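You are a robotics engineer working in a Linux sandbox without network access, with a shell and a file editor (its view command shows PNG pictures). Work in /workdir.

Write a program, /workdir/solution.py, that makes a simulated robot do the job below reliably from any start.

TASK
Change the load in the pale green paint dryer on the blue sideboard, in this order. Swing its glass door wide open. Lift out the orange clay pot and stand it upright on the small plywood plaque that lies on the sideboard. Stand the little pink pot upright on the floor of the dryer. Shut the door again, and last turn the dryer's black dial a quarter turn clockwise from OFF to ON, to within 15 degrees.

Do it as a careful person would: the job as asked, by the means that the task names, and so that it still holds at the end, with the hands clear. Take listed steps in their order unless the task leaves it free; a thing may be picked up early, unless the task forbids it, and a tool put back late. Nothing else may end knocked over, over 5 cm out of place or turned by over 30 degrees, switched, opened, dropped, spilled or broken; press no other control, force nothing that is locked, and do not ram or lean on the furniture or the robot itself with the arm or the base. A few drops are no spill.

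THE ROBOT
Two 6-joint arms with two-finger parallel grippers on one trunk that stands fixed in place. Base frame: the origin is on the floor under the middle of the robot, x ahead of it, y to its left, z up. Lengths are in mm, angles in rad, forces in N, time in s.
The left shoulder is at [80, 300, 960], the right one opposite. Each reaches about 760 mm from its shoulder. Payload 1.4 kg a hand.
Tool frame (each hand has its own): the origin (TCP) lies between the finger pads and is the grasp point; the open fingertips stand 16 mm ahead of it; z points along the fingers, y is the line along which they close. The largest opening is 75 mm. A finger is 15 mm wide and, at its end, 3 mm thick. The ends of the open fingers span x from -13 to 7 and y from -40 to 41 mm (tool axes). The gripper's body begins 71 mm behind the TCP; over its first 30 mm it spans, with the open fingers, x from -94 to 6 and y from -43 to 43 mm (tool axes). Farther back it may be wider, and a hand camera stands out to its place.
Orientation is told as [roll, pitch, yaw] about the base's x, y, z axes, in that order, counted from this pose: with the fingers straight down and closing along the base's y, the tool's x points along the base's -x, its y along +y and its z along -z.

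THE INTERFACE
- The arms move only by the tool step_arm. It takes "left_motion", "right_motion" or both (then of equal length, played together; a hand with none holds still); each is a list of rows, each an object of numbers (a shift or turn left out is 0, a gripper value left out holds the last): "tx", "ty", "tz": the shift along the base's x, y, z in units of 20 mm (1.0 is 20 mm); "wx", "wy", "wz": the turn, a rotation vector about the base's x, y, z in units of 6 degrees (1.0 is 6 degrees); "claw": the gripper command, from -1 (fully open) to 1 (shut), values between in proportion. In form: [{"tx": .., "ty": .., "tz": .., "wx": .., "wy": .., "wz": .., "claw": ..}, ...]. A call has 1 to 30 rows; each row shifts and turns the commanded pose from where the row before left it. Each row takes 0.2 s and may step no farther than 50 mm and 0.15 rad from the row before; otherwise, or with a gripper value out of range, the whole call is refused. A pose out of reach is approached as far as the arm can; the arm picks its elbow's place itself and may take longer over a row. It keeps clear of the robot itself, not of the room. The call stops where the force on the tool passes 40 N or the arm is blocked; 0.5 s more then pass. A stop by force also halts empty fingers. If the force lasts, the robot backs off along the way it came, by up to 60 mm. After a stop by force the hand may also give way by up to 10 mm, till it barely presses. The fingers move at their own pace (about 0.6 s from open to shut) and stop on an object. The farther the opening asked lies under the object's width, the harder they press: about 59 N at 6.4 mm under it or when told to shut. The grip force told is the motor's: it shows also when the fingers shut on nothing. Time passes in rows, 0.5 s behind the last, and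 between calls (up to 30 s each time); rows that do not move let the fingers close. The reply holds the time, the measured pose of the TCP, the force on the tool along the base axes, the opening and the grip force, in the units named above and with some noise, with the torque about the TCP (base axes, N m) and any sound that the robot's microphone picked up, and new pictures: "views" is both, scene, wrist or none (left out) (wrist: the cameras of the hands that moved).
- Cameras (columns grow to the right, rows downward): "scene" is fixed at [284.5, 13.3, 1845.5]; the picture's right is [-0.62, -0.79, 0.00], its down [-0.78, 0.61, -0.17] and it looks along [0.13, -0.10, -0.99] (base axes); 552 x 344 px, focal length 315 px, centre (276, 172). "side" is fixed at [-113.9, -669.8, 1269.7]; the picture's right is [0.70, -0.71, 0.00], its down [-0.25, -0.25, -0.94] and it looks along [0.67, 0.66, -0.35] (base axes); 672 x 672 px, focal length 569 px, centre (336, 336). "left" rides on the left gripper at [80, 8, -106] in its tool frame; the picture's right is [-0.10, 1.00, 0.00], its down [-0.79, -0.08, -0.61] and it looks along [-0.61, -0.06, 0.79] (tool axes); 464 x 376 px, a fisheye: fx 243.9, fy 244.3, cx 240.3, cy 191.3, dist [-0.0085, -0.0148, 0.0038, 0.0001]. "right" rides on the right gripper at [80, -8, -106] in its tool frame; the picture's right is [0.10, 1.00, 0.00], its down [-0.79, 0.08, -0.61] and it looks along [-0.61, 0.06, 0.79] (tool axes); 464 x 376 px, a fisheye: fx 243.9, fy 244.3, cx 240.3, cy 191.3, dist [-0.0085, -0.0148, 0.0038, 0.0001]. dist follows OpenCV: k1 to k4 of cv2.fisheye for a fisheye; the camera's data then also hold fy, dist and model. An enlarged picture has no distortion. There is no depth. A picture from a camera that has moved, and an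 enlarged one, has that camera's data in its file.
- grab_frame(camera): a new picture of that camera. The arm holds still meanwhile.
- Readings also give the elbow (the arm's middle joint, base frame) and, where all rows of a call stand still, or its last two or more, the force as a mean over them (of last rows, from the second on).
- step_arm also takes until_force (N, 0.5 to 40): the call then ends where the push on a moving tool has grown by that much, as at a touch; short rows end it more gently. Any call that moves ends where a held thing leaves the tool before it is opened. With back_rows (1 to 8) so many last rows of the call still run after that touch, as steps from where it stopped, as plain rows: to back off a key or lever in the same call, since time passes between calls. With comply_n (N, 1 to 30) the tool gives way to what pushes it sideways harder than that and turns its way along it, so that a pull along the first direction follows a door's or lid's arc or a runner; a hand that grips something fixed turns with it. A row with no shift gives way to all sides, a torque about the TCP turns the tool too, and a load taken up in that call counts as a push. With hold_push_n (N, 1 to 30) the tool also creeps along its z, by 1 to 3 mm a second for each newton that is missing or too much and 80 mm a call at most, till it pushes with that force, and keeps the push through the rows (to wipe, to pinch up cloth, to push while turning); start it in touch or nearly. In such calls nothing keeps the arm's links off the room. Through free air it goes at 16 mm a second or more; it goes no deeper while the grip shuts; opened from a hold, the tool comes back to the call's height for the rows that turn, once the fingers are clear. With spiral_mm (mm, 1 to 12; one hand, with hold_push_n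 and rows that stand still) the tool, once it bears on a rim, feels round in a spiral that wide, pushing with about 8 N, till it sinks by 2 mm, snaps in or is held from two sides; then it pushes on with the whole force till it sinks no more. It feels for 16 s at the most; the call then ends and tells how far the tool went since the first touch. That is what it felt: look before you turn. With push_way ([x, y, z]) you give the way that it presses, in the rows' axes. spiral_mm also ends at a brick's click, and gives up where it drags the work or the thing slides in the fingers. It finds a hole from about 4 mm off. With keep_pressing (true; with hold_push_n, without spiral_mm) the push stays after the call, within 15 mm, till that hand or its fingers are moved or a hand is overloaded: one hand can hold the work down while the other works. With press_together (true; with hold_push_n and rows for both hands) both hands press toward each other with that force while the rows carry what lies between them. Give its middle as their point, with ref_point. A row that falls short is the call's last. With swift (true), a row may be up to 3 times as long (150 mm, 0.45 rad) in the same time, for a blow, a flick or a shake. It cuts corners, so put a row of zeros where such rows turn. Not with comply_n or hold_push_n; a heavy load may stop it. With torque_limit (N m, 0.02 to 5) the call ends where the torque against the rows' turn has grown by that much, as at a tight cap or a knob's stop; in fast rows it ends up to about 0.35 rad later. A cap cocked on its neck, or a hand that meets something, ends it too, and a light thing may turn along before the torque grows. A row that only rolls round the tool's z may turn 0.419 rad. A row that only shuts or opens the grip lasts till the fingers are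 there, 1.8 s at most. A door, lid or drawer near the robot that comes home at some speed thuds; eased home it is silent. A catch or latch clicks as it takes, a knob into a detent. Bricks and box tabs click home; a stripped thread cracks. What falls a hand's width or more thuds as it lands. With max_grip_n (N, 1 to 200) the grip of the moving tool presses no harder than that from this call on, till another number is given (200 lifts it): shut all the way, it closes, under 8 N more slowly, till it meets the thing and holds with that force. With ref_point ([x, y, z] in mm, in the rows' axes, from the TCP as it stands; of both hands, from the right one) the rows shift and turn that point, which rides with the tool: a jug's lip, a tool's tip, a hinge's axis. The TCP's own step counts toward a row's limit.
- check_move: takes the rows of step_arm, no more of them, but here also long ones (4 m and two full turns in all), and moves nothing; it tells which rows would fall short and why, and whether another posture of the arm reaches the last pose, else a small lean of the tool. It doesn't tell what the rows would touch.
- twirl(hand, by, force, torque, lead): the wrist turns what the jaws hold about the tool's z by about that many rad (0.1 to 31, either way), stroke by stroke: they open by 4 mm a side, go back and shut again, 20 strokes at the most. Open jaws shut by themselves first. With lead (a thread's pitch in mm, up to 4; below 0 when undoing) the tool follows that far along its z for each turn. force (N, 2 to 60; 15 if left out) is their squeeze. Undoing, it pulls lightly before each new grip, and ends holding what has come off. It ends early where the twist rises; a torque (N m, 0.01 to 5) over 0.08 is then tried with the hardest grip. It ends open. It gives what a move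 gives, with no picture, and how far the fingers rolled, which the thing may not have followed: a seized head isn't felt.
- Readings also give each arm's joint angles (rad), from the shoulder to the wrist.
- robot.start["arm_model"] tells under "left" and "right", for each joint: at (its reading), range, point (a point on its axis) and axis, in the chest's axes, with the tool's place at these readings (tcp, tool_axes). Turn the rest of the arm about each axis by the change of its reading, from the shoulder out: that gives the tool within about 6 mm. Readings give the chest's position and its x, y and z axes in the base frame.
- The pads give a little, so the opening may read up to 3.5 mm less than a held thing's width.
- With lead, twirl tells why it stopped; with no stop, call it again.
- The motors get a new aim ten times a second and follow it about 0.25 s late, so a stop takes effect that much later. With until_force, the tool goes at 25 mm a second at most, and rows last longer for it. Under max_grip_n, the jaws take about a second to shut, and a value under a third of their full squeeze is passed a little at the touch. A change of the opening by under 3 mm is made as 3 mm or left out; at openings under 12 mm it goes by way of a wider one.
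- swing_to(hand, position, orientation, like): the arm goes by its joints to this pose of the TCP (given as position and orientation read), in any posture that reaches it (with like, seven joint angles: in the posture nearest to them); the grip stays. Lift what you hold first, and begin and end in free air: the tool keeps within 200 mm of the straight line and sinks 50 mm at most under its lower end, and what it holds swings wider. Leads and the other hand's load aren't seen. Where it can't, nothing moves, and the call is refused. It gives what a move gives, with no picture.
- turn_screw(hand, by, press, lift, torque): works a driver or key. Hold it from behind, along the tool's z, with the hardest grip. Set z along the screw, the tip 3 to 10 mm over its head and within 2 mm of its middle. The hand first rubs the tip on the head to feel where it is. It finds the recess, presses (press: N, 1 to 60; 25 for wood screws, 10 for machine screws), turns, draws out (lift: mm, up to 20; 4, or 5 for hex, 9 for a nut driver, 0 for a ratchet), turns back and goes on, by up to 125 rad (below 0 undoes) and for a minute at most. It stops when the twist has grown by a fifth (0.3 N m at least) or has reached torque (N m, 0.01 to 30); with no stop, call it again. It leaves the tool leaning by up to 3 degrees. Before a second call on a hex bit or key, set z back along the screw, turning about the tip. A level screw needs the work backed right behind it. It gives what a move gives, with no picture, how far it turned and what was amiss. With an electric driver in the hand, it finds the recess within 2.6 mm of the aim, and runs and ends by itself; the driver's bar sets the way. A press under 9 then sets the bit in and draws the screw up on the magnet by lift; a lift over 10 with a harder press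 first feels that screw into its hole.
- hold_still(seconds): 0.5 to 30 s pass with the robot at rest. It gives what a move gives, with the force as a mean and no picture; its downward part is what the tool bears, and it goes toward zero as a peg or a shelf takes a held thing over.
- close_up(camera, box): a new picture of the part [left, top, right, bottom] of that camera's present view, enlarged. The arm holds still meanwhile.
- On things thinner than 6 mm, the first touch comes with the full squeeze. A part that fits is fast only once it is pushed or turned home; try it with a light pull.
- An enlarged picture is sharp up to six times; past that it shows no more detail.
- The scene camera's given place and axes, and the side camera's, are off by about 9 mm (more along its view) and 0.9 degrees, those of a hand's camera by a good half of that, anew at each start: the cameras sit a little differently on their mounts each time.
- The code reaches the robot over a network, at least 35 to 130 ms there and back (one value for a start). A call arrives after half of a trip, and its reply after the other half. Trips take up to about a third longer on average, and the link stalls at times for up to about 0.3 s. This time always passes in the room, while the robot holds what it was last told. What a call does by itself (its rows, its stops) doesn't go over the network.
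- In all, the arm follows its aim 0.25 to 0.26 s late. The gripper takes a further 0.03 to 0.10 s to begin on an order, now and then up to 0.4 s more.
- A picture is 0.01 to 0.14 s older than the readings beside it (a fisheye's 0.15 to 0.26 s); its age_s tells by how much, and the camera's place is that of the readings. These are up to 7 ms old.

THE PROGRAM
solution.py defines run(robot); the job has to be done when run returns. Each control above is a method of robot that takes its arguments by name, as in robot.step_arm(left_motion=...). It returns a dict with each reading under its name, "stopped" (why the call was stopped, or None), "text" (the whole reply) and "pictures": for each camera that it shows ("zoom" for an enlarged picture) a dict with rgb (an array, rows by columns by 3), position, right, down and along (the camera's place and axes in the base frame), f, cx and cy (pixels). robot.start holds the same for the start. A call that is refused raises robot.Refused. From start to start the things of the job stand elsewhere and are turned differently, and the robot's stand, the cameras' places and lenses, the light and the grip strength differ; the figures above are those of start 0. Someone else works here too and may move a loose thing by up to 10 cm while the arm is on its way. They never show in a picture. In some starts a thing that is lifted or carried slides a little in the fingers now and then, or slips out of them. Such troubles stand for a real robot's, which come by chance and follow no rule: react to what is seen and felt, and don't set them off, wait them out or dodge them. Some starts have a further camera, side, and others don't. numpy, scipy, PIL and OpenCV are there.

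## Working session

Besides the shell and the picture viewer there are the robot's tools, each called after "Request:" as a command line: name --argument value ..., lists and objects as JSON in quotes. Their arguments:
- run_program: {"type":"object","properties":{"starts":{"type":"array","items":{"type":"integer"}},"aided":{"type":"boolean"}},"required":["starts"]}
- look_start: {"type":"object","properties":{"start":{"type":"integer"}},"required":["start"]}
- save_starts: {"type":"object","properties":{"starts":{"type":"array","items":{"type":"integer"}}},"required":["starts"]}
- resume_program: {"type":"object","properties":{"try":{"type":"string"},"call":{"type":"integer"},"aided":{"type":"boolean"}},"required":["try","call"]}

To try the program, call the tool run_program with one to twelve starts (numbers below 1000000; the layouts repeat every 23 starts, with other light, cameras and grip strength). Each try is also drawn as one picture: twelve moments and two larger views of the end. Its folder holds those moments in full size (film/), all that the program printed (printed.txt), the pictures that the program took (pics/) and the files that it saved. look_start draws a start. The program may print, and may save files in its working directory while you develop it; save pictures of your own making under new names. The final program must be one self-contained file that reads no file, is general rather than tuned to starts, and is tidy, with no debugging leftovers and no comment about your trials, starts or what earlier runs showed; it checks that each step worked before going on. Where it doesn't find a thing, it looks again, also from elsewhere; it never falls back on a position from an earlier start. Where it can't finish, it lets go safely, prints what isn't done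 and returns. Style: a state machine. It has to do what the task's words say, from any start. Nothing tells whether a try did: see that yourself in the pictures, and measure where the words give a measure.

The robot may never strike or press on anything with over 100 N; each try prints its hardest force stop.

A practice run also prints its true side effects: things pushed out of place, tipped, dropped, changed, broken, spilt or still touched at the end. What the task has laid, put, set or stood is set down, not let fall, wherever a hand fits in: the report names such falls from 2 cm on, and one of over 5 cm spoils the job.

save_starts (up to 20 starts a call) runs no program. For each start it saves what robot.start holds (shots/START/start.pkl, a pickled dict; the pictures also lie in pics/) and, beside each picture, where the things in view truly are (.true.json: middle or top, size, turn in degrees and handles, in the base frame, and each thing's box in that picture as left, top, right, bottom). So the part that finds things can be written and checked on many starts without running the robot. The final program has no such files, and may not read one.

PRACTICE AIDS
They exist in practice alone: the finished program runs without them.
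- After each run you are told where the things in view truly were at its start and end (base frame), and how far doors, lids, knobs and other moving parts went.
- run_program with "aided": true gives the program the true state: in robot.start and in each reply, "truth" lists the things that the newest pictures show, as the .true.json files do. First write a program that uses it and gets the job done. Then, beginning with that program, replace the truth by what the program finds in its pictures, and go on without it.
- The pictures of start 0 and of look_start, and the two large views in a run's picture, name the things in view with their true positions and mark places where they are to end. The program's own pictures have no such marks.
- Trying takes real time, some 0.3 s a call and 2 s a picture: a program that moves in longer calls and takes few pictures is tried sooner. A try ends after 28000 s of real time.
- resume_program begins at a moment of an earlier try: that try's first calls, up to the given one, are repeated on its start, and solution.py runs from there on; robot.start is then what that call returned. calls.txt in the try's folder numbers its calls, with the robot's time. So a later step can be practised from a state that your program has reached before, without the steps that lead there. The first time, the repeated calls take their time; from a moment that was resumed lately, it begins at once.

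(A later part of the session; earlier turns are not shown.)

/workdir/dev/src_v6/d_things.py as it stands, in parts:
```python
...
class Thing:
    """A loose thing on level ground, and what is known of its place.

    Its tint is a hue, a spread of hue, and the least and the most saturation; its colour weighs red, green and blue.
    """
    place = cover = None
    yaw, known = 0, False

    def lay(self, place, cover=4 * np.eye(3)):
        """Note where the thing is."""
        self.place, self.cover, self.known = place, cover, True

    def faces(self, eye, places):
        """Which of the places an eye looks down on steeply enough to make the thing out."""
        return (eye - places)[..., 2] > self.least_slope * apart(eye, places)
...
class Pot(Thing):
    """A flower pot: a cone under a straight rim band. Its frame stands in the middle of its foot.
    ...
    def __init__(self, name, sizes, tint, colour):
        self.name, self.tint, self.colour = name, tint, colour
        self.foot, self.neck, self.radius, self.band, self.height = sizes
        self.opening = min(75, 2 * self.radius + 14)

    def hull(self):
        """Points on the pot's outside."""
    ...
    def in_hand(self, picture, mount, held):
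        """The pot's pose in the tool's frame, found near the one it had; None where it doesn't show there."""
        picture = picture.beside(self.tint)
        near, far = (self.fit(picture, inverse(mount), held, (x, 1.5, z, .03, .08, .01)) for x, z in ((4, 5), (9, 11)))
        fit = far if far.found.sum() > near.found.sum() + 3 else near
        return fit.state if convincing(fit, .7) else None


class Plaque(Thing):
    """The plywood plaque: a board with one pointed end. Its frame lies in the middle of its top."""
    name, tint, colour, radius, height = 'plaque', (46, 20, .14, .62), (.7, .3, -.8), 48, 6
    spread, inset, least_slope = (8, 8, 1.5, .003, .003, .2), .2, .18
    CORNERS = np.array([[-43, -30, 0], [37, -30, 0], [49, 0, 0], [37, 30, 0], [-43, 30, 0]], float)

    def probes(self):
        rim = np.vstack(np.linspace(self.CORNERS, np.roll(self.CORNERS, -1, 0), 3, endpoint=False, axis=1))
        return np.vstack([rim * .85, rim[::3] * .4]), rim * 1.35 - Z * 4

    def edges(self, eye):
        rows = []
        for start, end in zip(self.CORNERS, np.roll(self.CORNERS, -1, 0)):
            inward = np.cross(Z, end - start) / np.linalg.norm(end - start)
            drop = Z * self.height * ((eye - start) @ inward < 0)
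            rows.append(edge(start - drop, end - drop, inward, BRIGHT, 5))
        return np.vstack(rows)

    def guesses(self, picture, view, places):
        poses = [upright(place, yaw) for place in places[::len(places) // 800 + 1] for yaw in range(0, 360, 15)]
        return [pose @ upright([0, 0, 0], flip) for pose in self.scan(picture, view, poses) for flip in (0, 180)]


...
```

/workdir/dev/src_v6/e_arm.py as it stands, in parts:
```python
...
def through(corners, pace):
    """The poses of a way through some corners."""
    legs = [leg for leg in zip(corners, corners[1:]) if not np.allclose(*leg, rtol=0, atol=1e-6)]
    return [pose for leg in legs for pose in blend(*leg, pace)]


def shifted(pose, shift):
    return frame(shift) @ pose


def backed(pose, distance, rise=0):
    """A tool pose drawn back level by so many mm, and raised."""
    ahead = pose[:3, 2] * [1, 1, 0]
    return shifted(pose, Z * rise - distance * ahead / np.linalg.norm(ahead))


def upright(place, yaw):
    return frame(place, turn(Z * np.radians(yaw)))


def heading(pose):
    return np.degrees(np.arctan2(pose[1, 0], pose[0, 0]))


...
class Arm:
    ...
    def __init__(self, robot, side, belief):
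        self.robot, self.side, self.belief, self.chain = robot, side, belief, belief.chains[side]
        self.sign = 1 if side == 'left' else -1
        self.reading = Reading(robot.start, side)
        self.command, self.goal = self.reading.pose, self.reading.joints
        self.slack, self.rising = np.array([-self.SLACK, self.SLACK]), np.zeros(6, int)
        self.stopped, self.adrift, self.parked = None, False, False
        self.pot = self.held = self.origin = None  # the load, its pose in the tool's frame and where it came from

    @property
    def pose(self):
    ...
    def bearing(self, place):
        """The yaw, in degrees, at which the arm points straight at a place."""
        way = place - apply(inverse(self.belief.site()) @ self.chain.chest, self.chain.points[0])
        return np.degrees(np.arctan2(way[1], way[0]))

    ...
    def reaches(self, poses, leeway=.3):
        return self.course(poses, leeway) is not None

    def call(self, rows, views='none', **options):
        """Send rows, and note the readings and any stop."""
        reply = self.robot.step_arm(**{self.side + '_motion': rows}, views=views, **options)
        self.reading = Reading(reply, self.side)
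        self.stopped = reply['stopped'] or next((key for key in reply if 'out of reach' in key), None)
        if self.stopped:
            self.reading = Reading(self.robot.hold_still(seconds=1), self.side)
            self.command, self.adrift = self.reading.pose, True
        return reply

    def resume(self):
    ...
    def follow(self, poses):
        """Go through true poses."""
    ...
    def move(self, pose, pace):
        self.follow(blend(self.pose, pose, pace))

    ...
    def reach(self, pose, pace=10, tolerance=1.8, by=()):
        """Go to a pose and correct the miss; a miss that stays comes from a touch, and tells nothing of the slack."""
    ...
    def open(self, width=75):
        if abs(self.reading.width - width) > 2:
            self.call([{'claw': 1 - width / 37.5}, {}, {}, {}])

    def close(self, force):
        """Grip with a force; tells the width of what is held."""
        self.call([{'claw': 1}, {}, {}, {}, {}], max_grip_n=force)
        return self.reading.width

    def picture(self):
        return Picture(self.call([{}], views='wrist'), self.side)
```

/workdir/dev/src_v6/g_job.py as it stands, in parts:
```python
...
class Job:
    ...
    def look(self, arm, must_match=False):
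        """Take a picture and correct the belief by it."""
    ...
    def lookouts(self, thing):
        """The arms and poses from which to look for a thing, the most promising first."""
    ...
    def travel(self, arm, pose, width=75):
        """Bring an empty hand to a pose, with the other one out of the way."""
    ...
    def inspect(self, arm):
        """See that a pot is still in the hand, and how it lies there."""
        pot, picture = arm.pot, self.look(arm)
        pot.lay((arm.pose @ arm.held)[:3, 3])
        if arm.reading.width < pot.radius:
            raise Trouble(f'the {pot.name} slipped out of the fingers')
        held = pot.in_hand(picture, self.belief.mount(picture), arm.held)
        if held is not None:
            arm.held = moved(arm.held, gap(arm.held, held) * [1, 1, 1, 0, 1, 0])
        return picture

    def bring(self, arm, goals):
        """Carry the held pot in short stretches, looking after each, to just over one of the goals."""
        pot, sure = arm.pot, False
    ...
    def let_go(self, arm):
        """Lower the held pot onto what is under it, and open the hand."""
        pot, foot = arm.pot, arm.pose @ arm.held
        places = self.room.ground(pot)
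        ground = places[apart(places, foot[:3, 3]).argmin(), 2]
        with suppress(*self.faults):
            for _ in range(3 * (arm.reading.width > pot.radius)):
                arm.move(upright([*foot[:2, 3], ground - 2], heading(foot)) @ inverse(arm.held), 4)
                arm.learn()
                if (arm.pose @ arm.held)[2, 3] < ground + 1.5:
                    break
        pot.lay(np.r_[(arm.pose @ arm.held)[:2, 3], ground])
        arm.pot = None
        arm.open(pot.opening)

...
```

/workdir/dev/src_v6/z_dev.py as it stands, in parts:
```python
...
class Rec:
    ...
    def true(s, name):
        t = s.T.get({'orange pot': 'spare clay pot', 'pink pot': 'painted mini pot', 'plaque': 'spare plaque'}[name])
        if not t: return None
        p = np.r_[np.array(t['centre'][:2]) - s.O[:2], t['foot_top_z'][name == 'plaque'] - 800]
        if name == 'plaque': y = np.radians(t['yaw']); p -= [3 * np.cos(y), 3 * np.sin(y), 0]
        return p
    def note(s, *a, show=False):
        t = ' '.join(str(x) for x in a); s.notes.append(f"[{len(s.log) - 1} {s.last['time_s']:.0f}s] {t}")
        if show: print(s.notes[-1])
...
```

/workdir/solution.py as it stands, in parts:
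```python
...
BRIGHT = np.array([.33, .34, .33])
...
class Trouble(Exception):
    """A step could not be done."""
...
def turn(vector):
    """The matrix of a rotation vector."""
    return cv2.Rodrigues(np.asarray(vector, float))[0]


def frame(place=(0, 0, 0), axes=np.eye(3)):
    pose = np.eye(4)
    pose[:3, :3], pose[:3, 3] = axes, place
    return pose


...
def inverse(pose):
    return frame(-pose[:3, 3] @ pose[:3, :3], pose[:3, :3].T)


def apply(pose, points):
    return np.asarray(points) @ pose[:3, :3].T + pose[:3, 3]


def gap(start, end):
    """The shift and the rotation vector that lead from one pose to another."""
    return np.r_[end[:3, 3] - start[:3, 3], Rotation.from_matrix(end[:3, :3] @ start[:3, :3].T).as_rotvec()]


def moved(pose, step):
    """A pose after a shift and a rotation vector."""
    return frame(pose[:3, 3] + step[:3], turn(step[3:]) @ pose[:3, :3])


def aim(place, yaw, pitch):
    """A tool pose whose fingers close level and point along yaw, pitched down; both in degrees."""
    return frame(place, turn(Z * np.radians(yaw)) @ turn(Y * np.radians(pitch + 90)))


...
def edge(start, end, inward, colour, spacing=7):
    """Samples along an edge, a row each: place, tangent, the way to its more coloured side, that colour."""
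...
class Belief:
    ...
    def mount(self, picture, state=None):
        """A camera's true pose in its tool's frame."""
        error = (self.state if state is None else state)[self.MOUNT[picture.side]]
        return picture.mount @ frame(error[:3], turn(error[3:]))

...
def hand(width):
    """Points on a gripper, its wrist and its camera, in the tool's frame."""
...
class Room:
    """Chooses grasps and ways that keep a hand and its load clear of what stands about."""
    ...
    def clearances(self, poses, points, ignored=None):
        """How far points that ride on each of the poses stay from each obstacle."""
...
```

View /workdir/runs/024_start107/film/04_95s.png

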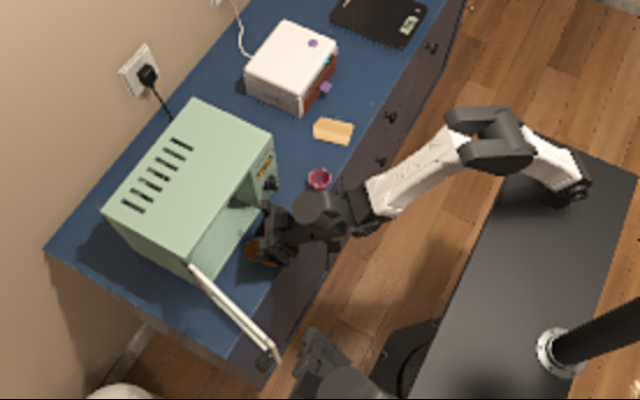

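```bash
cd /workdir; python3 - <<'E'
import re
def sub(f,a,b):
    s=open('src/'+f).read(); assert s.count(a)==1,(f,a,s.count(a)); open('src/'+f,'w').write(s.replace(a,b))
# things
sub('d_things.py',"""    place = cover = None
""","""    place = cover = fallen = None
""")
sub('d_things.py',"""        self.opening = min(75, 2 * self.radius + 14)
""","""        self.opening = min(75, 2 * self.radius + 14)
        self.fallen = Fallen(self)
""")
sub('d_things.py',"""class Plaque(Thing):""",'''class Fallen(Thing):
    """A pot on its side. Its frame lies on the ground under the band's middle, and x leads from foot to mouth."""
    spread, inset, least_slope = (8, 8, 1.1, .01, .01, .25), .72, 0

    def __init__(self, pot):
        self.name, self.tint, self.colour, self.radius = pot.name, pot.tint, pot.colour, pot.radius
        lean, middle = np.arctan2(pot.band, pot.radius - pot.foot), (pot.band + pot.height) / 2
        self.rest = frame(np.sin(lean) * np.array([-middle, 0, pot.foot]), turn(Y * lean))
        self.middle = apply(self.rest, Z * middle)
        ring = np.array([[np.cos(a), np.sin(a), 0] for a in np.arange(0, 2 * np.pi, np.pi / 12)])
        self.parts = [apply(self.rest, np.vstack([ring * radius + Z * z for radius, z in ends])) for ends in
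                      (((pot.foot, 0), (pot.neck, pot.band)), ((pot.radius, pot.band), (pot.radius, pot.height)))]

    def probes(self):
        """Points that show inside and outside the pot when it is seen along x, whichever way it points."""
        ring = np.array([[0, np.cos(a), np.sin(a)] for a in np.arange(0, 2 * np.pi, np.pi / 6)]) * self.radius
        return self.middle + np.vstack([ring * .3, ring * .7]), self.middle + ring * 1.5

    def edges(self, eye):
        """The samples of the silhouette: what the outlines of the cone and of the band don't hide of each other."""
        ahead = (self.middle - eye) / np.linalg.norm(self.middle - eye)
        across = np.linalg.svd(ahead[None])[2][1:]

        def flat(points):
            return np.float32((points - eye) @ across.T / ((points - eye) @ ahead)[:, None])
        outlines, rows = [part[cv2.convexHull(flat(part), returnPoints=False)[:, 0]] for part in self.parts], []
        for corners, other in zip(outlines, map(flat, outlines[::-1])):
            own = np.vstack([edge(start, end, (corners.mean(0) - start) / self.radius, BRIGHT, 4)
                             for start, end in zip(corners, np.roll(corners, -1, 0))])
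            rows += [row for row, point in zip(own, flat(own[:, :3])) if cv2.pointPolygonTest(other, point, False) < 0]
        return np.array(rows)

    def guesses(self, picture, view, places):
        poses = Pot.guesses(self, picture, view, places)
        return [pose @ upright([0, 0, 0], yaw) for pose in poses[:2] for yaw in range(0, 360, 30)]


class Plaque(Thing):''')
# arm
sub('e_arm.py',"""        self.pot = self.held = self.origin = None  # the load, its pose in the tool's frame and where it came from
""","""        self.pot = self.held = self.origin = None  # the load, its pose in the tool's frame and where it came from
        self.span = 0                              # how wide the fingers stood when they were last known to hold it
""")
sub('e_arm.py',"""            self.command, self.adrift = self.reading.pose, True
""","""            self.command, self.adrift = self.reading.pose, True
            self.span = np.inf if 'left the tool' in self.stopped else self.span
""")
sub('e_arm.py',"""        return self.reading.width

""",'''        self.span = self.reading.width
        return self.span

    def holds(self):
        return abs(self.reading.width - self.span) < 6

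''')
# job
sub('g_job.py',"""        if arm.reading.width < pot.radius:
            raise Trouble(f'the {pot.name} slipped out of the fingers')
        held = pot.in_hand(picture, self.belief.mount(picture), arm.held)
        if held is not None:
            arm.held = moved(arm.held, gap(arm.held, held) * [1, 1, 1, 0, 1, 0])
        return picture
""","""        held = pot.in_hand(picture, self.belief.mount(picture), arm.held)
        if held is not None and arm.reading.width > pot.radius:
            arm.held, arm.span = moved(arm.held, gap(arm.held, held) * [1, 1, 1, 0, 1, 0]), arm.reading.width
        if not arm.holds():
            raise Trouble(f'the {pot.name} slipped out of the fingers')
        return picture
""")
sub('g_job.py',"range(3 * (arm.reading.width > pot.radius))","range(3 * arm.holds())")
E
cat > dev/tip.py <<'E'

def harness(j, rec):
    """Development only: tip a pot over once, and take pictures of it from many places."""
    rng = np.random.default_rng(int(abs(rec.start['left_position'][0] * 1000 + rec.start['right_position'][1] * 77 + rec.start['left_contact_force'][0] * 1234)))
    victim = j.clay if rng.random() < SHARE else j.pink; mode = rng.choice(MODES)
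    real = j.bring; shots = []
    def bring(arm, goals):
        pot = arm.pot
        if pot is not victim: return real(arm, goals)
        j.bring = real
        if mode == 'sill':
            goal = np.array([rng.uniform(-.85, -.45) * pot.foot, rng.uniform(-20, 20), 25])
            if pot is j.pink: real(arm, lambda: [[-54, -10, 0]]); arm.move(shifted(arm.pose, 20 * Z), 8)
            arm.reach(upright(goal, heading(arm.pose @ arm.held)) @ inverse(arm.held), 8, 2)
            arm.call([{'claw': -1}, {'tx': -.5}, {'tx': -.6}, {'tx': -.5}, {}]); arm.command = shifted(arm.command, -32 * X)
        else:
            real(arm, lambda: [[rng.uniform(-60, -45), rng.uniform(-60, 20), 0]] if 'g' not in shots and not shots.append('g') and not setattr(j, 'gg', None) and False else GOAL)
            P = arm.pose @ arm.held; roll = rng.choice([-1, 1]) * 55; yaw = rng.uniform(-25, 25)
            Q = upright(P[:3, 3] * [1, 1, 0] + Z * (pot.height / 2 + 22), heading(P) + yaw) @ frame(axes=turn(X * np.radians(roll))) @ frame(-Z * pot.height / 2)
            arm.move(shifted(arm.pose, 15 * Z), 10); arm.move(Q @ inverse(arm.held), 10)
            arm.open(75); arm.move(backed(arm.pose, 60, 30), 10); arm.move(aim(arm.pose[:3, 3], heading(P), 30), 10)
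        if mode == 'sill': arm.close(15)
        arm.span = np.inf
        rec.note('HARNESS', mode, pot.name, show=True)
        if SHOOT:
            pot.lay((arm.pose @ arm.held)[:3, 3] * [1, 1, 0]); arm.pot = None; arm.open(75); arm.follow(through([backed(arm.pose, *s) for s in Room.LEVEL], 10))
            j.look(arm); pot.place = rec.true(pot.name) * [1, 1, 0]; pot.known = False
            rec.note('LIES', [t for t in rec.T.values() if 'pot' in t['name']], show=True)
            spot = pot.place
            extra = [(a, aim(spot + [dx, 0, dz], a.bearing(spot), p)) for a in (j.left, j.right) for dx, dz, p in ((0, 200, 72), (-50, 170, 62), (-80, 60, 28))]
            views = j.lookouts(pot)[:4] + [(a, p) for a, p in extra if a.reaches([p]) and j.room.clearances([p], hand(75)).min() > 15]
            for a, pose in sorted(views, key=lambda v: v[0] is not arm):
                with suppress(Trouble):
                    j.travel(a, pose); j.look(a); rec.note('SHOT', pot.name)
            j.next_step = lambda: None; j.oriented = True
        raise Trouble('harness')
    GOAL = [[rng.uniform(-60, -45), rng.uniform(-60, 20), 0]]
    j.bring = bring
E
sed -i "s/real(arm, lambda: \[\[rng.uniform(-60, -45).*else GOAL)/real(arm, lambda: GOAL)/" dev/tip.py; grep -n GOAL dev/tip.py
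dev/mk.sh; cat dev/tip.py >> solution.py; echo "SHARE, MODES, SHOOT = .6, ['sill', 'sill', 'side'], True" >> solution.py; python -c "import solution"
```

```text
17:            real(arm, lambda: GOAL)
37:    GOAL = [[rng.uniform(-60, -45), rng.uniform(-60, 20), 0]]
```

Request:
run_program --starts '[0,1,2,3,4,5,6,7]' --aided true

```text
start 0: the program ran to its end; ended at 143 s after 59 calls; force stops 0; side effects: spare pot tipped; picture: runs/027_start0/film.png
truly, at the start (base frame, mm): dryer door middle [632.0, 4.0, 906.0], turned to 0.0 degrees (shut 0.0, open 110.0); spare clay pot middle [690.0, 0.0, 848.0], turned 90.0 degrees; spare plaque middle [584.0, -412.0, 803.0], turned -54.0 degrees; painted mini pot middle [608.0, -244.0, 820.0], turned 17.0 degrees; dryer dial middle [631.0, -130.0, 880.0], turned to 0.0 degrees (shut 0.0, open 90.0)
truly, at the end (base frame, mm): dryer door middle [530.0, 140.0, 906.0], turned to 104.8 degrees (shut 0.0, open 110.0); spare clay pot middle [601.0, 11.0, 826.0], turned 87.0 degrees; spare plaque middle [584.0, -412.0, 803.0], turned -54.0 degrees; painted mini pot middle [608.0, -244.0, 820.0], turned 17.0 degrees; paint dryer top [710.0, 5.0, 820.0], turned 90.0 degrees; dryer dial middle [631.0, -130.0, 880.0], turned to 0.0 degrees (shut 0.0, open 90.0)
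truly, parts that move: dryer door turns from 0 (shut) to 110 (open) degrees: 0 at the start, 0 to 104.8 on the way, 104.8 at the end; dryer dial turns from 0 (shut) to 90 (open) degrees: 0 at the start, 0 to 0 on the way, 0 at the end; lamp start key slides from 0 (shut) to 3 (open) mm: -0 at the start, -0 to -0 on the way, -0 at the end; lamp tray slides from 0 (shut) to 115 (open) mm: 0 at the start, 0 to 0 on the way, 0 at the end; dryer fan turns from 0 (shut) to 360 (open) degrees: 0 at the start, 0 to 0 on the way, 0 at the end; left sideboard door turns from 0 (shut) to 108 (open) degrees: 0 at the start, 0 to 0 on the way, 0 at the end
[24 60s] take right orange pot [49.4  0.2 19.9] 250/y1/p27/h28/r0/a4/s0
[42 100s] HARNESS sill orange pot
[45 107s] MOVED orange pot [50.  0. 20.] [-39.  11. -21.] hand [-111.3   12.   129. ]
[45 107s] LIES [{'name': 'spare clay pot', 'centre': [601.0, 11.0, 826.0], 'size': [66.0, 66.0, 56.0], 'yaw': 87.0, 'tilt': 73, 'foot_top_z': [779.0, 873.0]}, {'name': 'painted mini pot', 'centre': [608.0, -244.0, 820.0], 'size': [47.0, 47.0, 40.0], 'yaw': 17.0, 'tilt': 0, 'foot_top_z': [800.0, 840.0]}]
Trouble: harness
Not done: stand the orange pot on the plaque, stand the pink pot in the dryer, shut the door, turn the dial
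calls 60 time 143.1

start 1: the program ran to its end; ended at 231 s after 106 calls; force stops 0; side effects: painted pot tipped; painted mini pot was let fall 3 cm into its place; picture: runs/027_start1/film.png
truly, at the start (base frame, mm): dryer door middle [582.0, 104.0, 906.0], turned to 0.0 degrees (shut 0.0, open 110.0); spare clay pot middle [640.0, 100.0, 848.0], turned 90.0 degrees; spare plaque middle [549.0, -364.0, 803.0], turned 60.0 degrees; painted mini pot middle [583.0, -175.0, 820.0], turned -158.0 degrees; paint dryer top [660.0, 105.0, 820.0], turned 90.0 degrees; dryer dial middle [581.0, -30.0, 880.0], turned to 0.0 degrees (shut 0.0, open 90.0)
truly, at the end (base frame, mm): dryer door middle [480.0, 240.0, 906.0], turned to 104.8 degrees (shut 0.0, open 110.0); spare clay pot middle [542.0, -364.0, 834.0], turned 28.0 degrees; spare plaque middle [549.0, -364.0, 803.0], turned 61.0 degrees; painted mini pot middle [513.0, 125.0, 818.0], turned -97.0 degrees; paint dryer top [660.0, 105.0, 820.0], turned 90.0 degrees; dryer dial middle [581.0, -30.0, 880.0], turned to 0.0 degrees (shut 0.0, open 90.0); lamp start key middle [680.0, -380.0, 902.0], slid to -0.0 (shut 0.0, open 3.0); lamp tray middle [677.0, -330.0, 821.0], slid to 0.0 (shut 0.0, open 115.0)
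truly, parts that move: dryer door turns from 0 (shut) to 110 (open) degrees: 0 at the start, 0 to 104.8 on the way, 104.8 at the end; dryer dial turns from 0 (shut) to 90 (open) degrees: 0 at the start, 0 to 0 on the way, 0 at the end; lamp start key slides from 0 (shut) to 3 (open) mm: -0 at the start, -0 to -0 on the way, -0 at the end; lamp tray slides from 0 (shut) to 115 (open) mm: 0 at the start, 0 to 0 on the way, 0 at the end; dryer fan turns from 0 (shut) to 360 (open) degrees: 0 at the start, 0 to 0 on the way, 0 at the end; left sideboard door turns from 0 (shut) to 108 (open) degrees: 0 at the start, 0 to 0 on the way, 0 at the end; top sideboard drawer slides from 0 (shut) to 348 (open) mm: 0 at the start, 0 to 0 on the way, 0 at the end; kitchen scale tare button slides from 0 (shut) to 2 (open) mm: -0 at the start, -0 to -0 on the way, -0 at the end
[25 58s] take left orange pot [51.6 -0.4 19.6] 278/y1/p27/h28/r0/a4/s0
[43 89s] take right orange pot [-54.8 -17.8  -0.1] 12/y34/p37/h29/r0/a4/s0
[67 147s] take right pink pot [  -6.  -275.3   -0.9] 205/y13/p30/h24/r0/a4/s0
[87 192s] HARNESS sill pink pot
[90 198s] LIES [{'name': 'spare clay pot', 'centre': [542.0, -364.0, 834.0], 'size': [66.0, 66.0, 56.0], 'yaw': 28.0, 'tilt': 0, 'foot_top_z': [806.0, 862.0]}, {'name': 'painted mini pot', 'centre': [513.0, 125.0, 818.0], 'size': [47.0, 47.0, 40.0], 'yaw': -97.0, 'tilt': 73, 'foot_top_z': [785.0, 852.0]}]
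Trouble: harness
Not done: stand the pink pot in the dryer, shut the door, turn the dial
calls 107 time 231.1

start 2: the program ran to its end; ended at 242 s after 112 calls; force stops 0; side effects: none; picture: runs/027_start2/film.png
truly, at the start (base frame, mm): dryer door middle [632.0, 104.0, 906.0], turned to 0.0 degrees (shut 0.0, open 110.0); spare clay pot middle [690.0, 100.0, 848.0], turned 90.0 degrees; spare plaque middle [592.0, -402.0, 803.0], turned 117.0 degrees; painted mini pot middle [715.0, -142.0, 820.0], turned -127.0 degrees; paint dryer top [710.0, 105.0, 820.0], turned 90.0 degrees; dryer dial middle [631.0, -30.0, 880.0], turned to 0.0 degrees (shut 0.0, open 90.0); lamp tray middle [727.0, -330.0, 821.0], slid to 0.0 (shut 0.0, open 115.0); lamp start key middle [730.0, -380.0, 902.0], slid to -0.0 (shut 0.0, open 3.0); UV resin lamp middle [760.0, -330.0, 850.0], turned -90.0 degrees; kitchen scale tare button middle [584.0, -675.0, 819.0], slid to -0.0 (shut 0.0, open 2.0); top sideboard drawer middle [698.0, -450.0, 628.0], slid to 0.0 (shut 0.0, open 348.0); kitchen scale middle [670.0, -620.0, 809.0], turned -90.0 degrees
truly, at the end (base frame, mm): dryer door middle [530.0, 239.0, 906.0], turned to 104.0 degrees (shut 0.0, open 110.0); spare clay pot middle [591.0, -401.0, 834.0], turned 32.0 degrees; spare plaque middle [592.0, -402.0, 803.0], turned 117.0 degrees; painted mini pot middle [590.0, 128.0, 820.0], turned -92.0 degrees; paint dryer top [710.0, 105.0, 820.0], turned 90.0 degrees; dryer dial middle [631.0, -30.0, 880.0], turned to 0.0 degrees (shut 0.0, open 90.0)
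truly, parts that move: dryer door turns from 0 (shut) to 110 (open) degrees: 0 at the start, 0 to 104.1 on the way, 104 at the end; dryer dial turns from 0 (shut) to 90 (open) degrees: 0 at the start, 0 to 0 on the way, 0 at the end; lamp tray slides from 0 (shut) to 115 (open) mm: 0 at the start, 0 to 0 on the way, 0 at the end; lamp start key slides from 0 (shut) to 3 (open) mm: -0 at the start, -0 to -0 on the way, -0 at the end; kitchen scale tare button slides from 0 (shut) to 2 (open) mm: -0 at the start, -0 to -0 on the way, -0 at the end; top sideboard drawer slides from 0 (shut) to 348 (open) mm: 0 at the start, 0 to 0 on the way, 0 at the end; dryer fan turns from 0 (shut) to 360 (open) degrees: 0 at the start, 0 to 0 on the way, -0 at the end; left sideboard door turns from 0 (shut) to 108 (open) degrees: 0 at the start, 0 to 0 on the way, 0 at the end
[24 58s] take left orange pot [49.2  0.  20.3] 228/y-3/p27/h28/r0/a4/s0
[38 80s] SLID orange pot [ 1.3 -0.2 -3.8  0.  -2.6  0. ] err [-1.3  0.4  1.1]
[44 91s] take right orange pot [-52.4 -20.    0.2] 13/y31/p37/h29/r0/a4/s0
[68 149s] take right pink pot [  73.1 -241.5   -0.5] 88/y8/p42/h26/r0/a4/s0
[94 205s] HARNESS side pink pot
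[96 209s] LIES [{'name': 'spare clay pot', 'centre': [591.0, -401.0, 834.0], 'size': [66.0, 66.0, 56.0], 'yaw': 32.0, 'tilt': 0, 'foot_top_z': [806.0, 862.0]}, {'name': 'painted mini pot', 'centre': [590.0, 128.0, 820.0], 'size': [47.0, 47.0, 40.0], 'yaw': -92.0, 'tilt': 0, 'foot_top_z': [800.0, 840.0]}]
Trouble: harness
Not done: stand the pink pot in the dryer, shut the door, turn the dial
calls 113 time 241.8

start 3: the program ran to its end; ended at 229 s after 98 calls; force stops 0; side effects: none; picture: runs/027_start3/film.png
truly, at the start (base frame, mm): dryer door middle [632.0, 4.0, 906.0], turned to 0.0 degrees (shut 0.0, open 110.0); spare clay pot middle [690.0, 0.0, 848.0], turned 90.0 degrees; spare plaque middle [584.0, -489.0, 803.0], turned 13.0 degrees; painted mini pot middle [628.0, -282.0, 820.0], turned 143.0 degrees; dryer dial middle [631.0, -130.0, 880.0], turned to 0.0 degrees (shut 0.0, open 90.0)
truly, at the end (base frame, mm): dryer door middle [527.0, 139.0, 906.0], turned to 106.4 degrees (shut 0.0, open 110.0); spare clay pot middle [582.0, -493.0, 834.0], turned 69.0 degrees; spare plaque middle [584.0, -489.0, 803.0], turned 13.0 degrees; painted mini pot middle [579.0, 25.0, 820.0], turned -139.0 degrees; paint dryer top [708.0, 4.0, 820.0], turned 91.0 degrees; dryer dial middle [631.0, -132.0, 880.0], turned to -0.0 degrees (shut 0.0, open 90.0)
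truly, parts that move: dryer door turns from 0 (shut) to 110 (open) degrees: 0 at the start, 0 to 106.4 on the way, 106.4 at the end; dryer dial turns from 0 (shut) to 90 (open) degrees: 0 at the start, 0 to 0 on the way, -0 at the end; lamp start key slides from 0 (shut) to 3 (open) mm: -0 at the start, -0 to -0 on the way, -0 at the end; lamp tray slides from 0 (shut) to 115 (open) mm: 0 at the start, 0 to 0 on the way, 0 at the end; dryer fan turns from 0 (shut) to 360 (open) degrees: 0 at the start, -0.2 to 0 on the way, -0.2 at the end; left sideboard door turns from 0 (shut) to 108 (open) degrees: 0 at the start, 0 to 0 on the way, 0 at the end; top sideboard drawer slides from 0 (shut) to 348 (open) mm: 0 at the start, 0 to 0 on the way, 0 at the end; kitchen scale tare button slides from 0 (shut) to 2 (open) mm: -0 at the start, -0 to -0 on the way, -0 at the end
[24 61s] take right orange pot [41.3  0.4 21.4] 146/y-0/p27/h28/r0/a4/s0
[51 116s] SLID orange pot [ 2.9  0.3 -2.1  0.   4.8  0. ] err [-7.4  2.6  1.5]
[57 127s] take right pink pot [ -11.5 -279.6    0.3] 165/y1/p30/h24/r0/a4/s0
[62 143s] MOVED pink pot [ -12. -282.    0.] [ -55. -359.    0.] hand [ -57.9 -276.7   38.4]
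[62 143s] take right pink pot [ -58.1 -356.3    0.3] 165/y-8/p30/h24/r0/a4/s0
[82 194s] HARNESS side pink pot
[84 198s] LIES [{'name': 'spare clay pot', 'centre': [582.0, -493.0, 834.0], 'size': [66.0, 66.0, 56.0], 'yaw': 69.0, 'tilt': 0, 'foot_top_z': [806.0, 862.0]}, {'name': 'painted mini pot', 'centre': [579.0, 25.0, 820.0], 'size': [47.0, 47.0, 40.0], 'yaw': -139.0, 'tilt': 0, 'foot_top_z': [800.0, 840.0]}]
Trouble: harness
Not done: stand the pink pot in the dryer, shut the door, turn the dial
calls 99 time 229.3

start 4: the program ran to its end; ended at 204 s after 92 calls; force stops 0; side effects: painted pot tipped; painted mini pot was let fall 2 cm into its place; picture: runs/027_start4/film.png
truly, at the start (base frame, mm): dryer door middle [632.0, 4.0, 906.0], turned to 0.0 degrees (shut 0.0, open 110.0); spare clay pot middle [690.0, 0.0, 848.0], turned 90.0 degrees; spare plaque middle [617.0, -436.0, 803.0], turned 60.0 degrees; painted mini pot middle [617.0, -229.0, 820.0], turned 70.0 degrees; paint dryer top [710.0, 5.0, 820.0], turned 90.0 degrees; dryer dial middle [631.0, -130.0, 880.0], turned to 0.0 degrees (shut 0.0, open 90.0)
truly, at the end (base frame, mm): dryer door middle [530.0, 139.0, 906.0], turned to 104.2 degrees (shut 0.0, open 110.0); spare clay pot middle [610.0, -436.0, 834.0], turned 75.0 degrees; spare plaque middle [617.0, -436.0, 803.0], turned 60.0 degrees; painted mini pot middle [585.0, -7.0, 819.0], turned 90.0 degrees; paint dryer top [710.0, 5.0, 820.0], turned 90.0 degrees; dryer dial middle [631.0, -130.0, 880.0], turned to 0.0 degrees (shut 0.0, open 90.0)
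truly, parts that move: dryer door turns from 0 (shut) to 110 (open) degrees: 0 at the start, 0 to 104.2 on the way, 104.2 at the end; dryer dial turns from 0 (shut) to 90 (open) degrees: 0 at the start, 0 to 0 on the way, 0 at the end; lamp start key slides from 0 (shut) to 3 (open) mm: -0 at the start, -0 to -0 on the way, -0 at the end; lamp tray slides from 0 (shut) to 115 (open) mm: 0 at the start, 0 to 0 on the way, 0 at the end; dryer fan turns from 0 (shut) to 360 (open) degrees: 0 at the start, 0 to 0 on the way, -0 at the end; left sideboard door turns from 0 (shut) to 108 (open) degrees: 0 at the start, 0 to 0 on the way, 0 at the end; top sideboard drawer slides from 0 (shut) to 348 (open) mm: 0 at the start, 0 to 0 on the way, 0 at the end; kitchen scale tare button slides from 0 (shut) to 2 (open) mm: -0 at the start, -0 to -0 on the way, -0 at the end
[25 60s] take right orange pot [51.5 -0.2 19.2] 314/y1/p27/h28/r0/a4/s0
[42 102s] SLID orange pot [-1.9  1.1  3.6 -0.   2.4  0. ] err [5.  1.5 1.8]
[44 106s] SLID orange pot [0. 0. 0. 0. 0. 0.] err [ 5.4 -0.4  3.2]
[54 122s] take right pink pot [ -20.8 -228.3    0.6] 162/y7/p30/h24/r0/a4/s0
[75 165s] HARNESS sill pink pot
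[78 170s] LIES [{'name': 'spare clay pot', 'centre': [610.0, -436.0, 834.0], 'size': [66.0, 66.0, 56.0], 'yaw': 75.0, 'tilt': 0, 'foot_top_z': [806.0, 862.0]}, {'name': 'painted mini pot', 'centre': [585.0, -7.0, 819.0], 'size': [47.0, 47.0, 40.0], 'yaw': 90.0, 'tilt': 71, 'foot_top_z': [789.0, 849.0]}]
Trouble: harness
Not done: stand the pink pot in the dryer, shut the door, turn the dial
calls 93 time 204.2

start 5: the program ran to its end; ended at 233 s after 107 calls; force stops 0; side effects: painted pot tipped; painted mini pot was let fall 2 cm into its place; picture: runs/027_start5/film.png
truly, at the start (base frame, mm): dryer door middle [632.0, 54.0, 906.0], turned to 0.0 degrees (shut 0.0, open 110.0); spare clay pot middle [690.0, 50.0, 848.0], turned 90.0 degrees; spare plaque middle [608.0, -329.0, 803.0], turned 101.0 degrees; painted mini pot middle [731.0, -181.0, 820.0], turned -154.0 degrees; paint dryer top [710.0, 55.0, 820.0], turned 90.0 degrees; dryer dial middle [631.0, -80.0, 880.0], turned to 0.0 degrees (shut 0.0, open 90.0)
truly, at the end (base frame, mm): dryer door middle [531.0, 191.0, 906.0], turned to 105.2 degrees (shut 0.0, open 110.0); spare clay pot middle [608.0, -331.0, 834.0], turned 39.0 degrees; spare plaque middle [608.0, -329.0, 803.0], turned 101.0 degrees; painted mini pot middle [580.0, 35.0, 819.0], turned -108.0 degrees; paint dryer top [710.0, 55.0, 820.0], turned 90.0 degrees; dryer dial middle [631.0, -80.0, 880.0], turned to 0.0 degrees (shut 0.0, open 90.0)
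truly, parts that move: dryer door turns from 0 (shut) to 110 (open) degrees: 0 at the start, 0 to 105.2 on the way, 105.2 at the end; dryer dial turns from 0 (shut) to 90 (open) degrees: 0 at the start, 0 to 0 on the way, 0 at the end; lamp start key slides from 0 (shut) to 3 (open) mm: -0 at the start, -0 to -0 on the way, -0 at the end; lamp tray slides from 0 (shut) to 115 (open) mm: 0 at the start, 0 to 0 on the way, 0 at the end; dryer fan turns from 0 (shut) to 360 (open) degrees: 0 at the start, 0 to 0 on the way, 0 at the end; left sideboard door turns from 0 (shut) to 108 (open) degrees: 0 at the start, 0 to 0 on the way, 0 at the end; top sideboard drawer slides from 0 (shut) to 348 (open) mm: 0 at the start, 0 to 0 on the way, 0 at the end; kitchen scale tare button slides from 0 (shut) to 2 (open) mm: -0 at the start, -0 to -0 on the way, -0 at the end
[24 59s] take left orange pot [53.  -0.2 19. ] 358/y-2/p27/h28/r0/a4/s0
[42 91s] take right orange pot [-57.3 -19.2  -0.2] 12/y33/p37/h29/r0/a4/s0
[56 127s] SLID orange pot [ 8.2  1.7  7.1 -0.  -2.9  0. ] err [-0.5 -0.5  2.6]
[66 146s] take right pink pot [  89.4 -233.3   -0.1] 146/y30/p37/h31/r0/a4/s0
[88 192s] HARNESS sill pink pot
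[91 198s] LIES [{'name': 'spare clay pot', 'centre': [608.0, -331.0, 834.0], 'size': [66.0, 66.0, 56.0], 'yaw': 39.0, 'tilt': 0, 'foot_top_z': [806.0, 862.0]}, {'name': 'painted mini pot', 'centre': [580.0, 35.0, 819.0], 'size': [47.0, 47.0, 40.0], 'yaw': -108.0, 'tilt': 71, 'foot_top_z': [782.0, 856.0]}]
Trouble: harness
Not done: stand the pink pot in the dryer, shut the door, turn the dial
calls 108 time 232.6

start 6: the program ran to its end; ended at 128 s after 54 calls; force stops 0; side effects: spare pot tipped; picture: runs/027_start6/film.png
truly, at the start (base frame, mm): dryer door middle [632.0, 54.0, 906.0], turned to 0.0 degrees (shut 0.0, open 110.0); spare clay pot middle [690.0, 50.0, 848.0], turned 90.0 degrees; spare plaque middle [617.0, -381.0, 803.0], turned -38.0 degrees; painted mini pot middle [675.0, -198.0, 820.0], turned 9.0 degrees; paint dryer top [710.0, 55.0, 820.0], turned 90.0 degrees; dryer dial middle [631.0, -80.0, 880.0], turned to 0.0 degrees (shut 0.0, open 90.0)
truly, at the end (base frame, mm): dryer door middle [530.0, 189.0, 906.0], turned to 104.4 degrees (shut 0.0, open 110.0); spare clay pot middle [585.0, -14.0, 826.0], turned -136.0 degrees; spare plaque middle [617.0, -381.0, 803.0], turned -38.0 degrees; painted mini pot middle [675.0, -198.0, 820.0], turned 9.0 degrees; paint dryer top [710.0, 55.0, 820.0], turned 90.0 degrees; dryer dial middle [631.0, -80.0, 880.0], turned to 0.0 degrees (shut 0.0, open 90.0)
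truly, parts that move: dryer door turns from 0 (shut) to 110 (open) degrees: 0 at the start, 0 to 104.4 on the way, 104.4 at the end; dryer dial turns from 0 (shut) to 90 (open) degrees: 0 at the start, 0 to 0 on the way, 0 at the end; lamp start key slides from 0 (shut) to 3 (open) mm: -0 at the start, -0 to -0 on the way, -0 at the end; lamp tray slides from 0 (shut) to 115 (open) mm: 0 at the start, 0 to 0 on the way, 0 at the end; dryer fan turns from 0 (shut) to 360 (open) degrees: 0 at the start, 0 to 0 on the way, 0 at the end; left sideboard door turns from 0 (shut) to 108 (open) degrees: 0 at the start, 0 to 0 on the way, 0 at the end
[24 60s] take left orange pot [49.2 -0.3 20.1] 241/y-2/p27/h28/r0/a4/s0
[37 89s] HARNESS sill orange pot
[40 95s] MOVED orange pot [50.  0. 20.] [-59. -22. -22.] hand [-121.1  -15.3  126. ]
[40 95s] LIES [{'name': 'spare clay pot', 'centre': [581.0, 28.0, 826.0], 'size': [66.0, 66.0, 56.0], 'yaw': 90.0, 'tilt': 72, 'foot_top_z': [778.0, 875.0]}, {'name': 'painted mini pot', 'centre': [675.0, -198.0, 820.0], 'size': [47.0, 47.0, 40.0], 'yaw': 9.0, 'tilt': 0, 'foot_top_z': [800.0, 840.0]}]
[48 110s] MOVED orange pot [-59. -22. -22.] [-55. -64. -22.] hand [-140.6  -23.4   60.4]
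Trouble: harness
Not done: stand the orange pot on the plaque, stand the pink pot in the dryer, shut the door, turn the dial
calls 55 time 128.1

start 7: the program ran to its end; ended at 306 s after 141 calls; force stops 0; side effects: painted pot tipped; picture: runs/027_start7/film.png
truly, at the start (base frame, mm): dryer door middle [632.0, 54.0, 906.0], turned to 0.0 degrees (shut 0.0, open 110.0); spare clay pot middle [690.0, 50.0, 848.0], turned 90.0 degrees; spare plaque middle [574.0, -340.0, 803.0], turned 102.0 degrees; painted mini pot middle [572.0, -230.0, 820.0], turned 29.0 degrees; paint dryer top [710.0, 55.0, 820.0], turned 90.0 degrees; dryer dial middle [631.0, -80.0, 880.0], turned to 0.0 degrees (shut 0.0, open 90.0)
truly, at the end (base frame, mm): dryer door middle [531.0, 190.0, 906.0], turned to 104.9 degrees (shut 0.0, open 110.0); spare clay pot middle [574.0, -344.0, 834.0], turned 43.0 degrees; spare plaque middle [574.0, -340.0, 803.0], turned 102.0 degrees; painted mini pot middle [587.0, 32.0, 819.0], turned 11.0 degrees; paint dryer top [710.0, 55.0, 820.0], turned 90.0 degrees; dryer dial middle [632.0, -80.0, 880.0], turned to 0.0 degrees (shut 0.0, open 90.0)
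truly, parts that move: dryer door turns from 0 (shut) to 110 (open) degrees: 0 at the start, 0 to 104.9 on the way, 104.9 at the end; dryer dial turns from 0 (shut) to 90 (open) degrees: 0 at the start, 0 to 0 on the way, 0 at the end; lamp start key slides from 0 (shut) to 3 (open) mm: -0 at the start, -0 to -0 on the way, -0 at the end; lamp tray slides from 0 (shut) to 115 (open) mm: 0 at the start, 0 to 0 on the way, 0 at the end; dryer fan turns from 0 (shut) to 360 (open) degrees: 0 at the start, -0.1 to 0 on the way, -0.1 at the end; left sideboard door turns from 0 (shut) to 108 (open) degrees: 0 at the start, 0 to 0 on the way, 0 at the end; top sideboard drawer slides from 0 (shut) to 348 (open) mm: 0 at the start, 0 to 0 on the way, 0 at the end; kitchen scale tare button slides from 0 (shut) to 2 (open) mm: -0 at the start, -0 to -0 on the way, -0 at the end
[28 63s] take right orange pot [48.8  0.3 19.9] 338/y9/p24/h35/r0/a4/s-0
[31 78s] MOVED orange pot [50.  0. 20.] [100.  59.  20.] hand [-31.3 -15.7 107.3]
[31 78s]    sight orange pot [52.7 47.3 21.9] true [100.  59.  20.] err [-47.3 -11.7   1.9]
[31 78s] take right orange pot [52.7 47.3 21.9] 289/y27/p24/h36/r0/a0/s14
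[34 85s] take left orange pot [103.6  60.4  19.6] 2506/y24/p20/h43/r0/a0/s23
[54 129s] MOVED orange pot [100.  59.  20.] [42.  4. 20.] hand [-111.5  -68.4   93.2]
[54 129s] take left orange pot [42.5  3.6 19.6] 110/y-2/p30/h28/r0/a4/s-0
[75 163s] take right orange pot [-54.9 -21.8   0. ] 11/y27/p37/h29/r0/a4/s0
[102 221s] take right pink pot [ -66.9 -279.9   -0.2] 189/y8/p30/h24/r0/a4/s0
[122 266s] HARNESS sill pink pot
[125 272s] LIES [{'name': 'spare clay pot', 'centre': [574.0, -344.0, 834.0], 'size': [66.0, 66.0, 56.0], 'yaw': 43.0, 'tilt': 0, 'foot_top_z': [806.0, 862.0]}, {'name': 'painted mini pot', 'centre': [587.0, 32.0, 819.0], 'size': [47.0, 47.0, 40.0], 'yaw': 11.0, 'tilt': 71, 'foot_top_z': [789.0, 848.0]}]
Trouble: harness
Not done: stand the pink pot in the dryer, shut the door, turn the dial
calls 142 time 306.3
```

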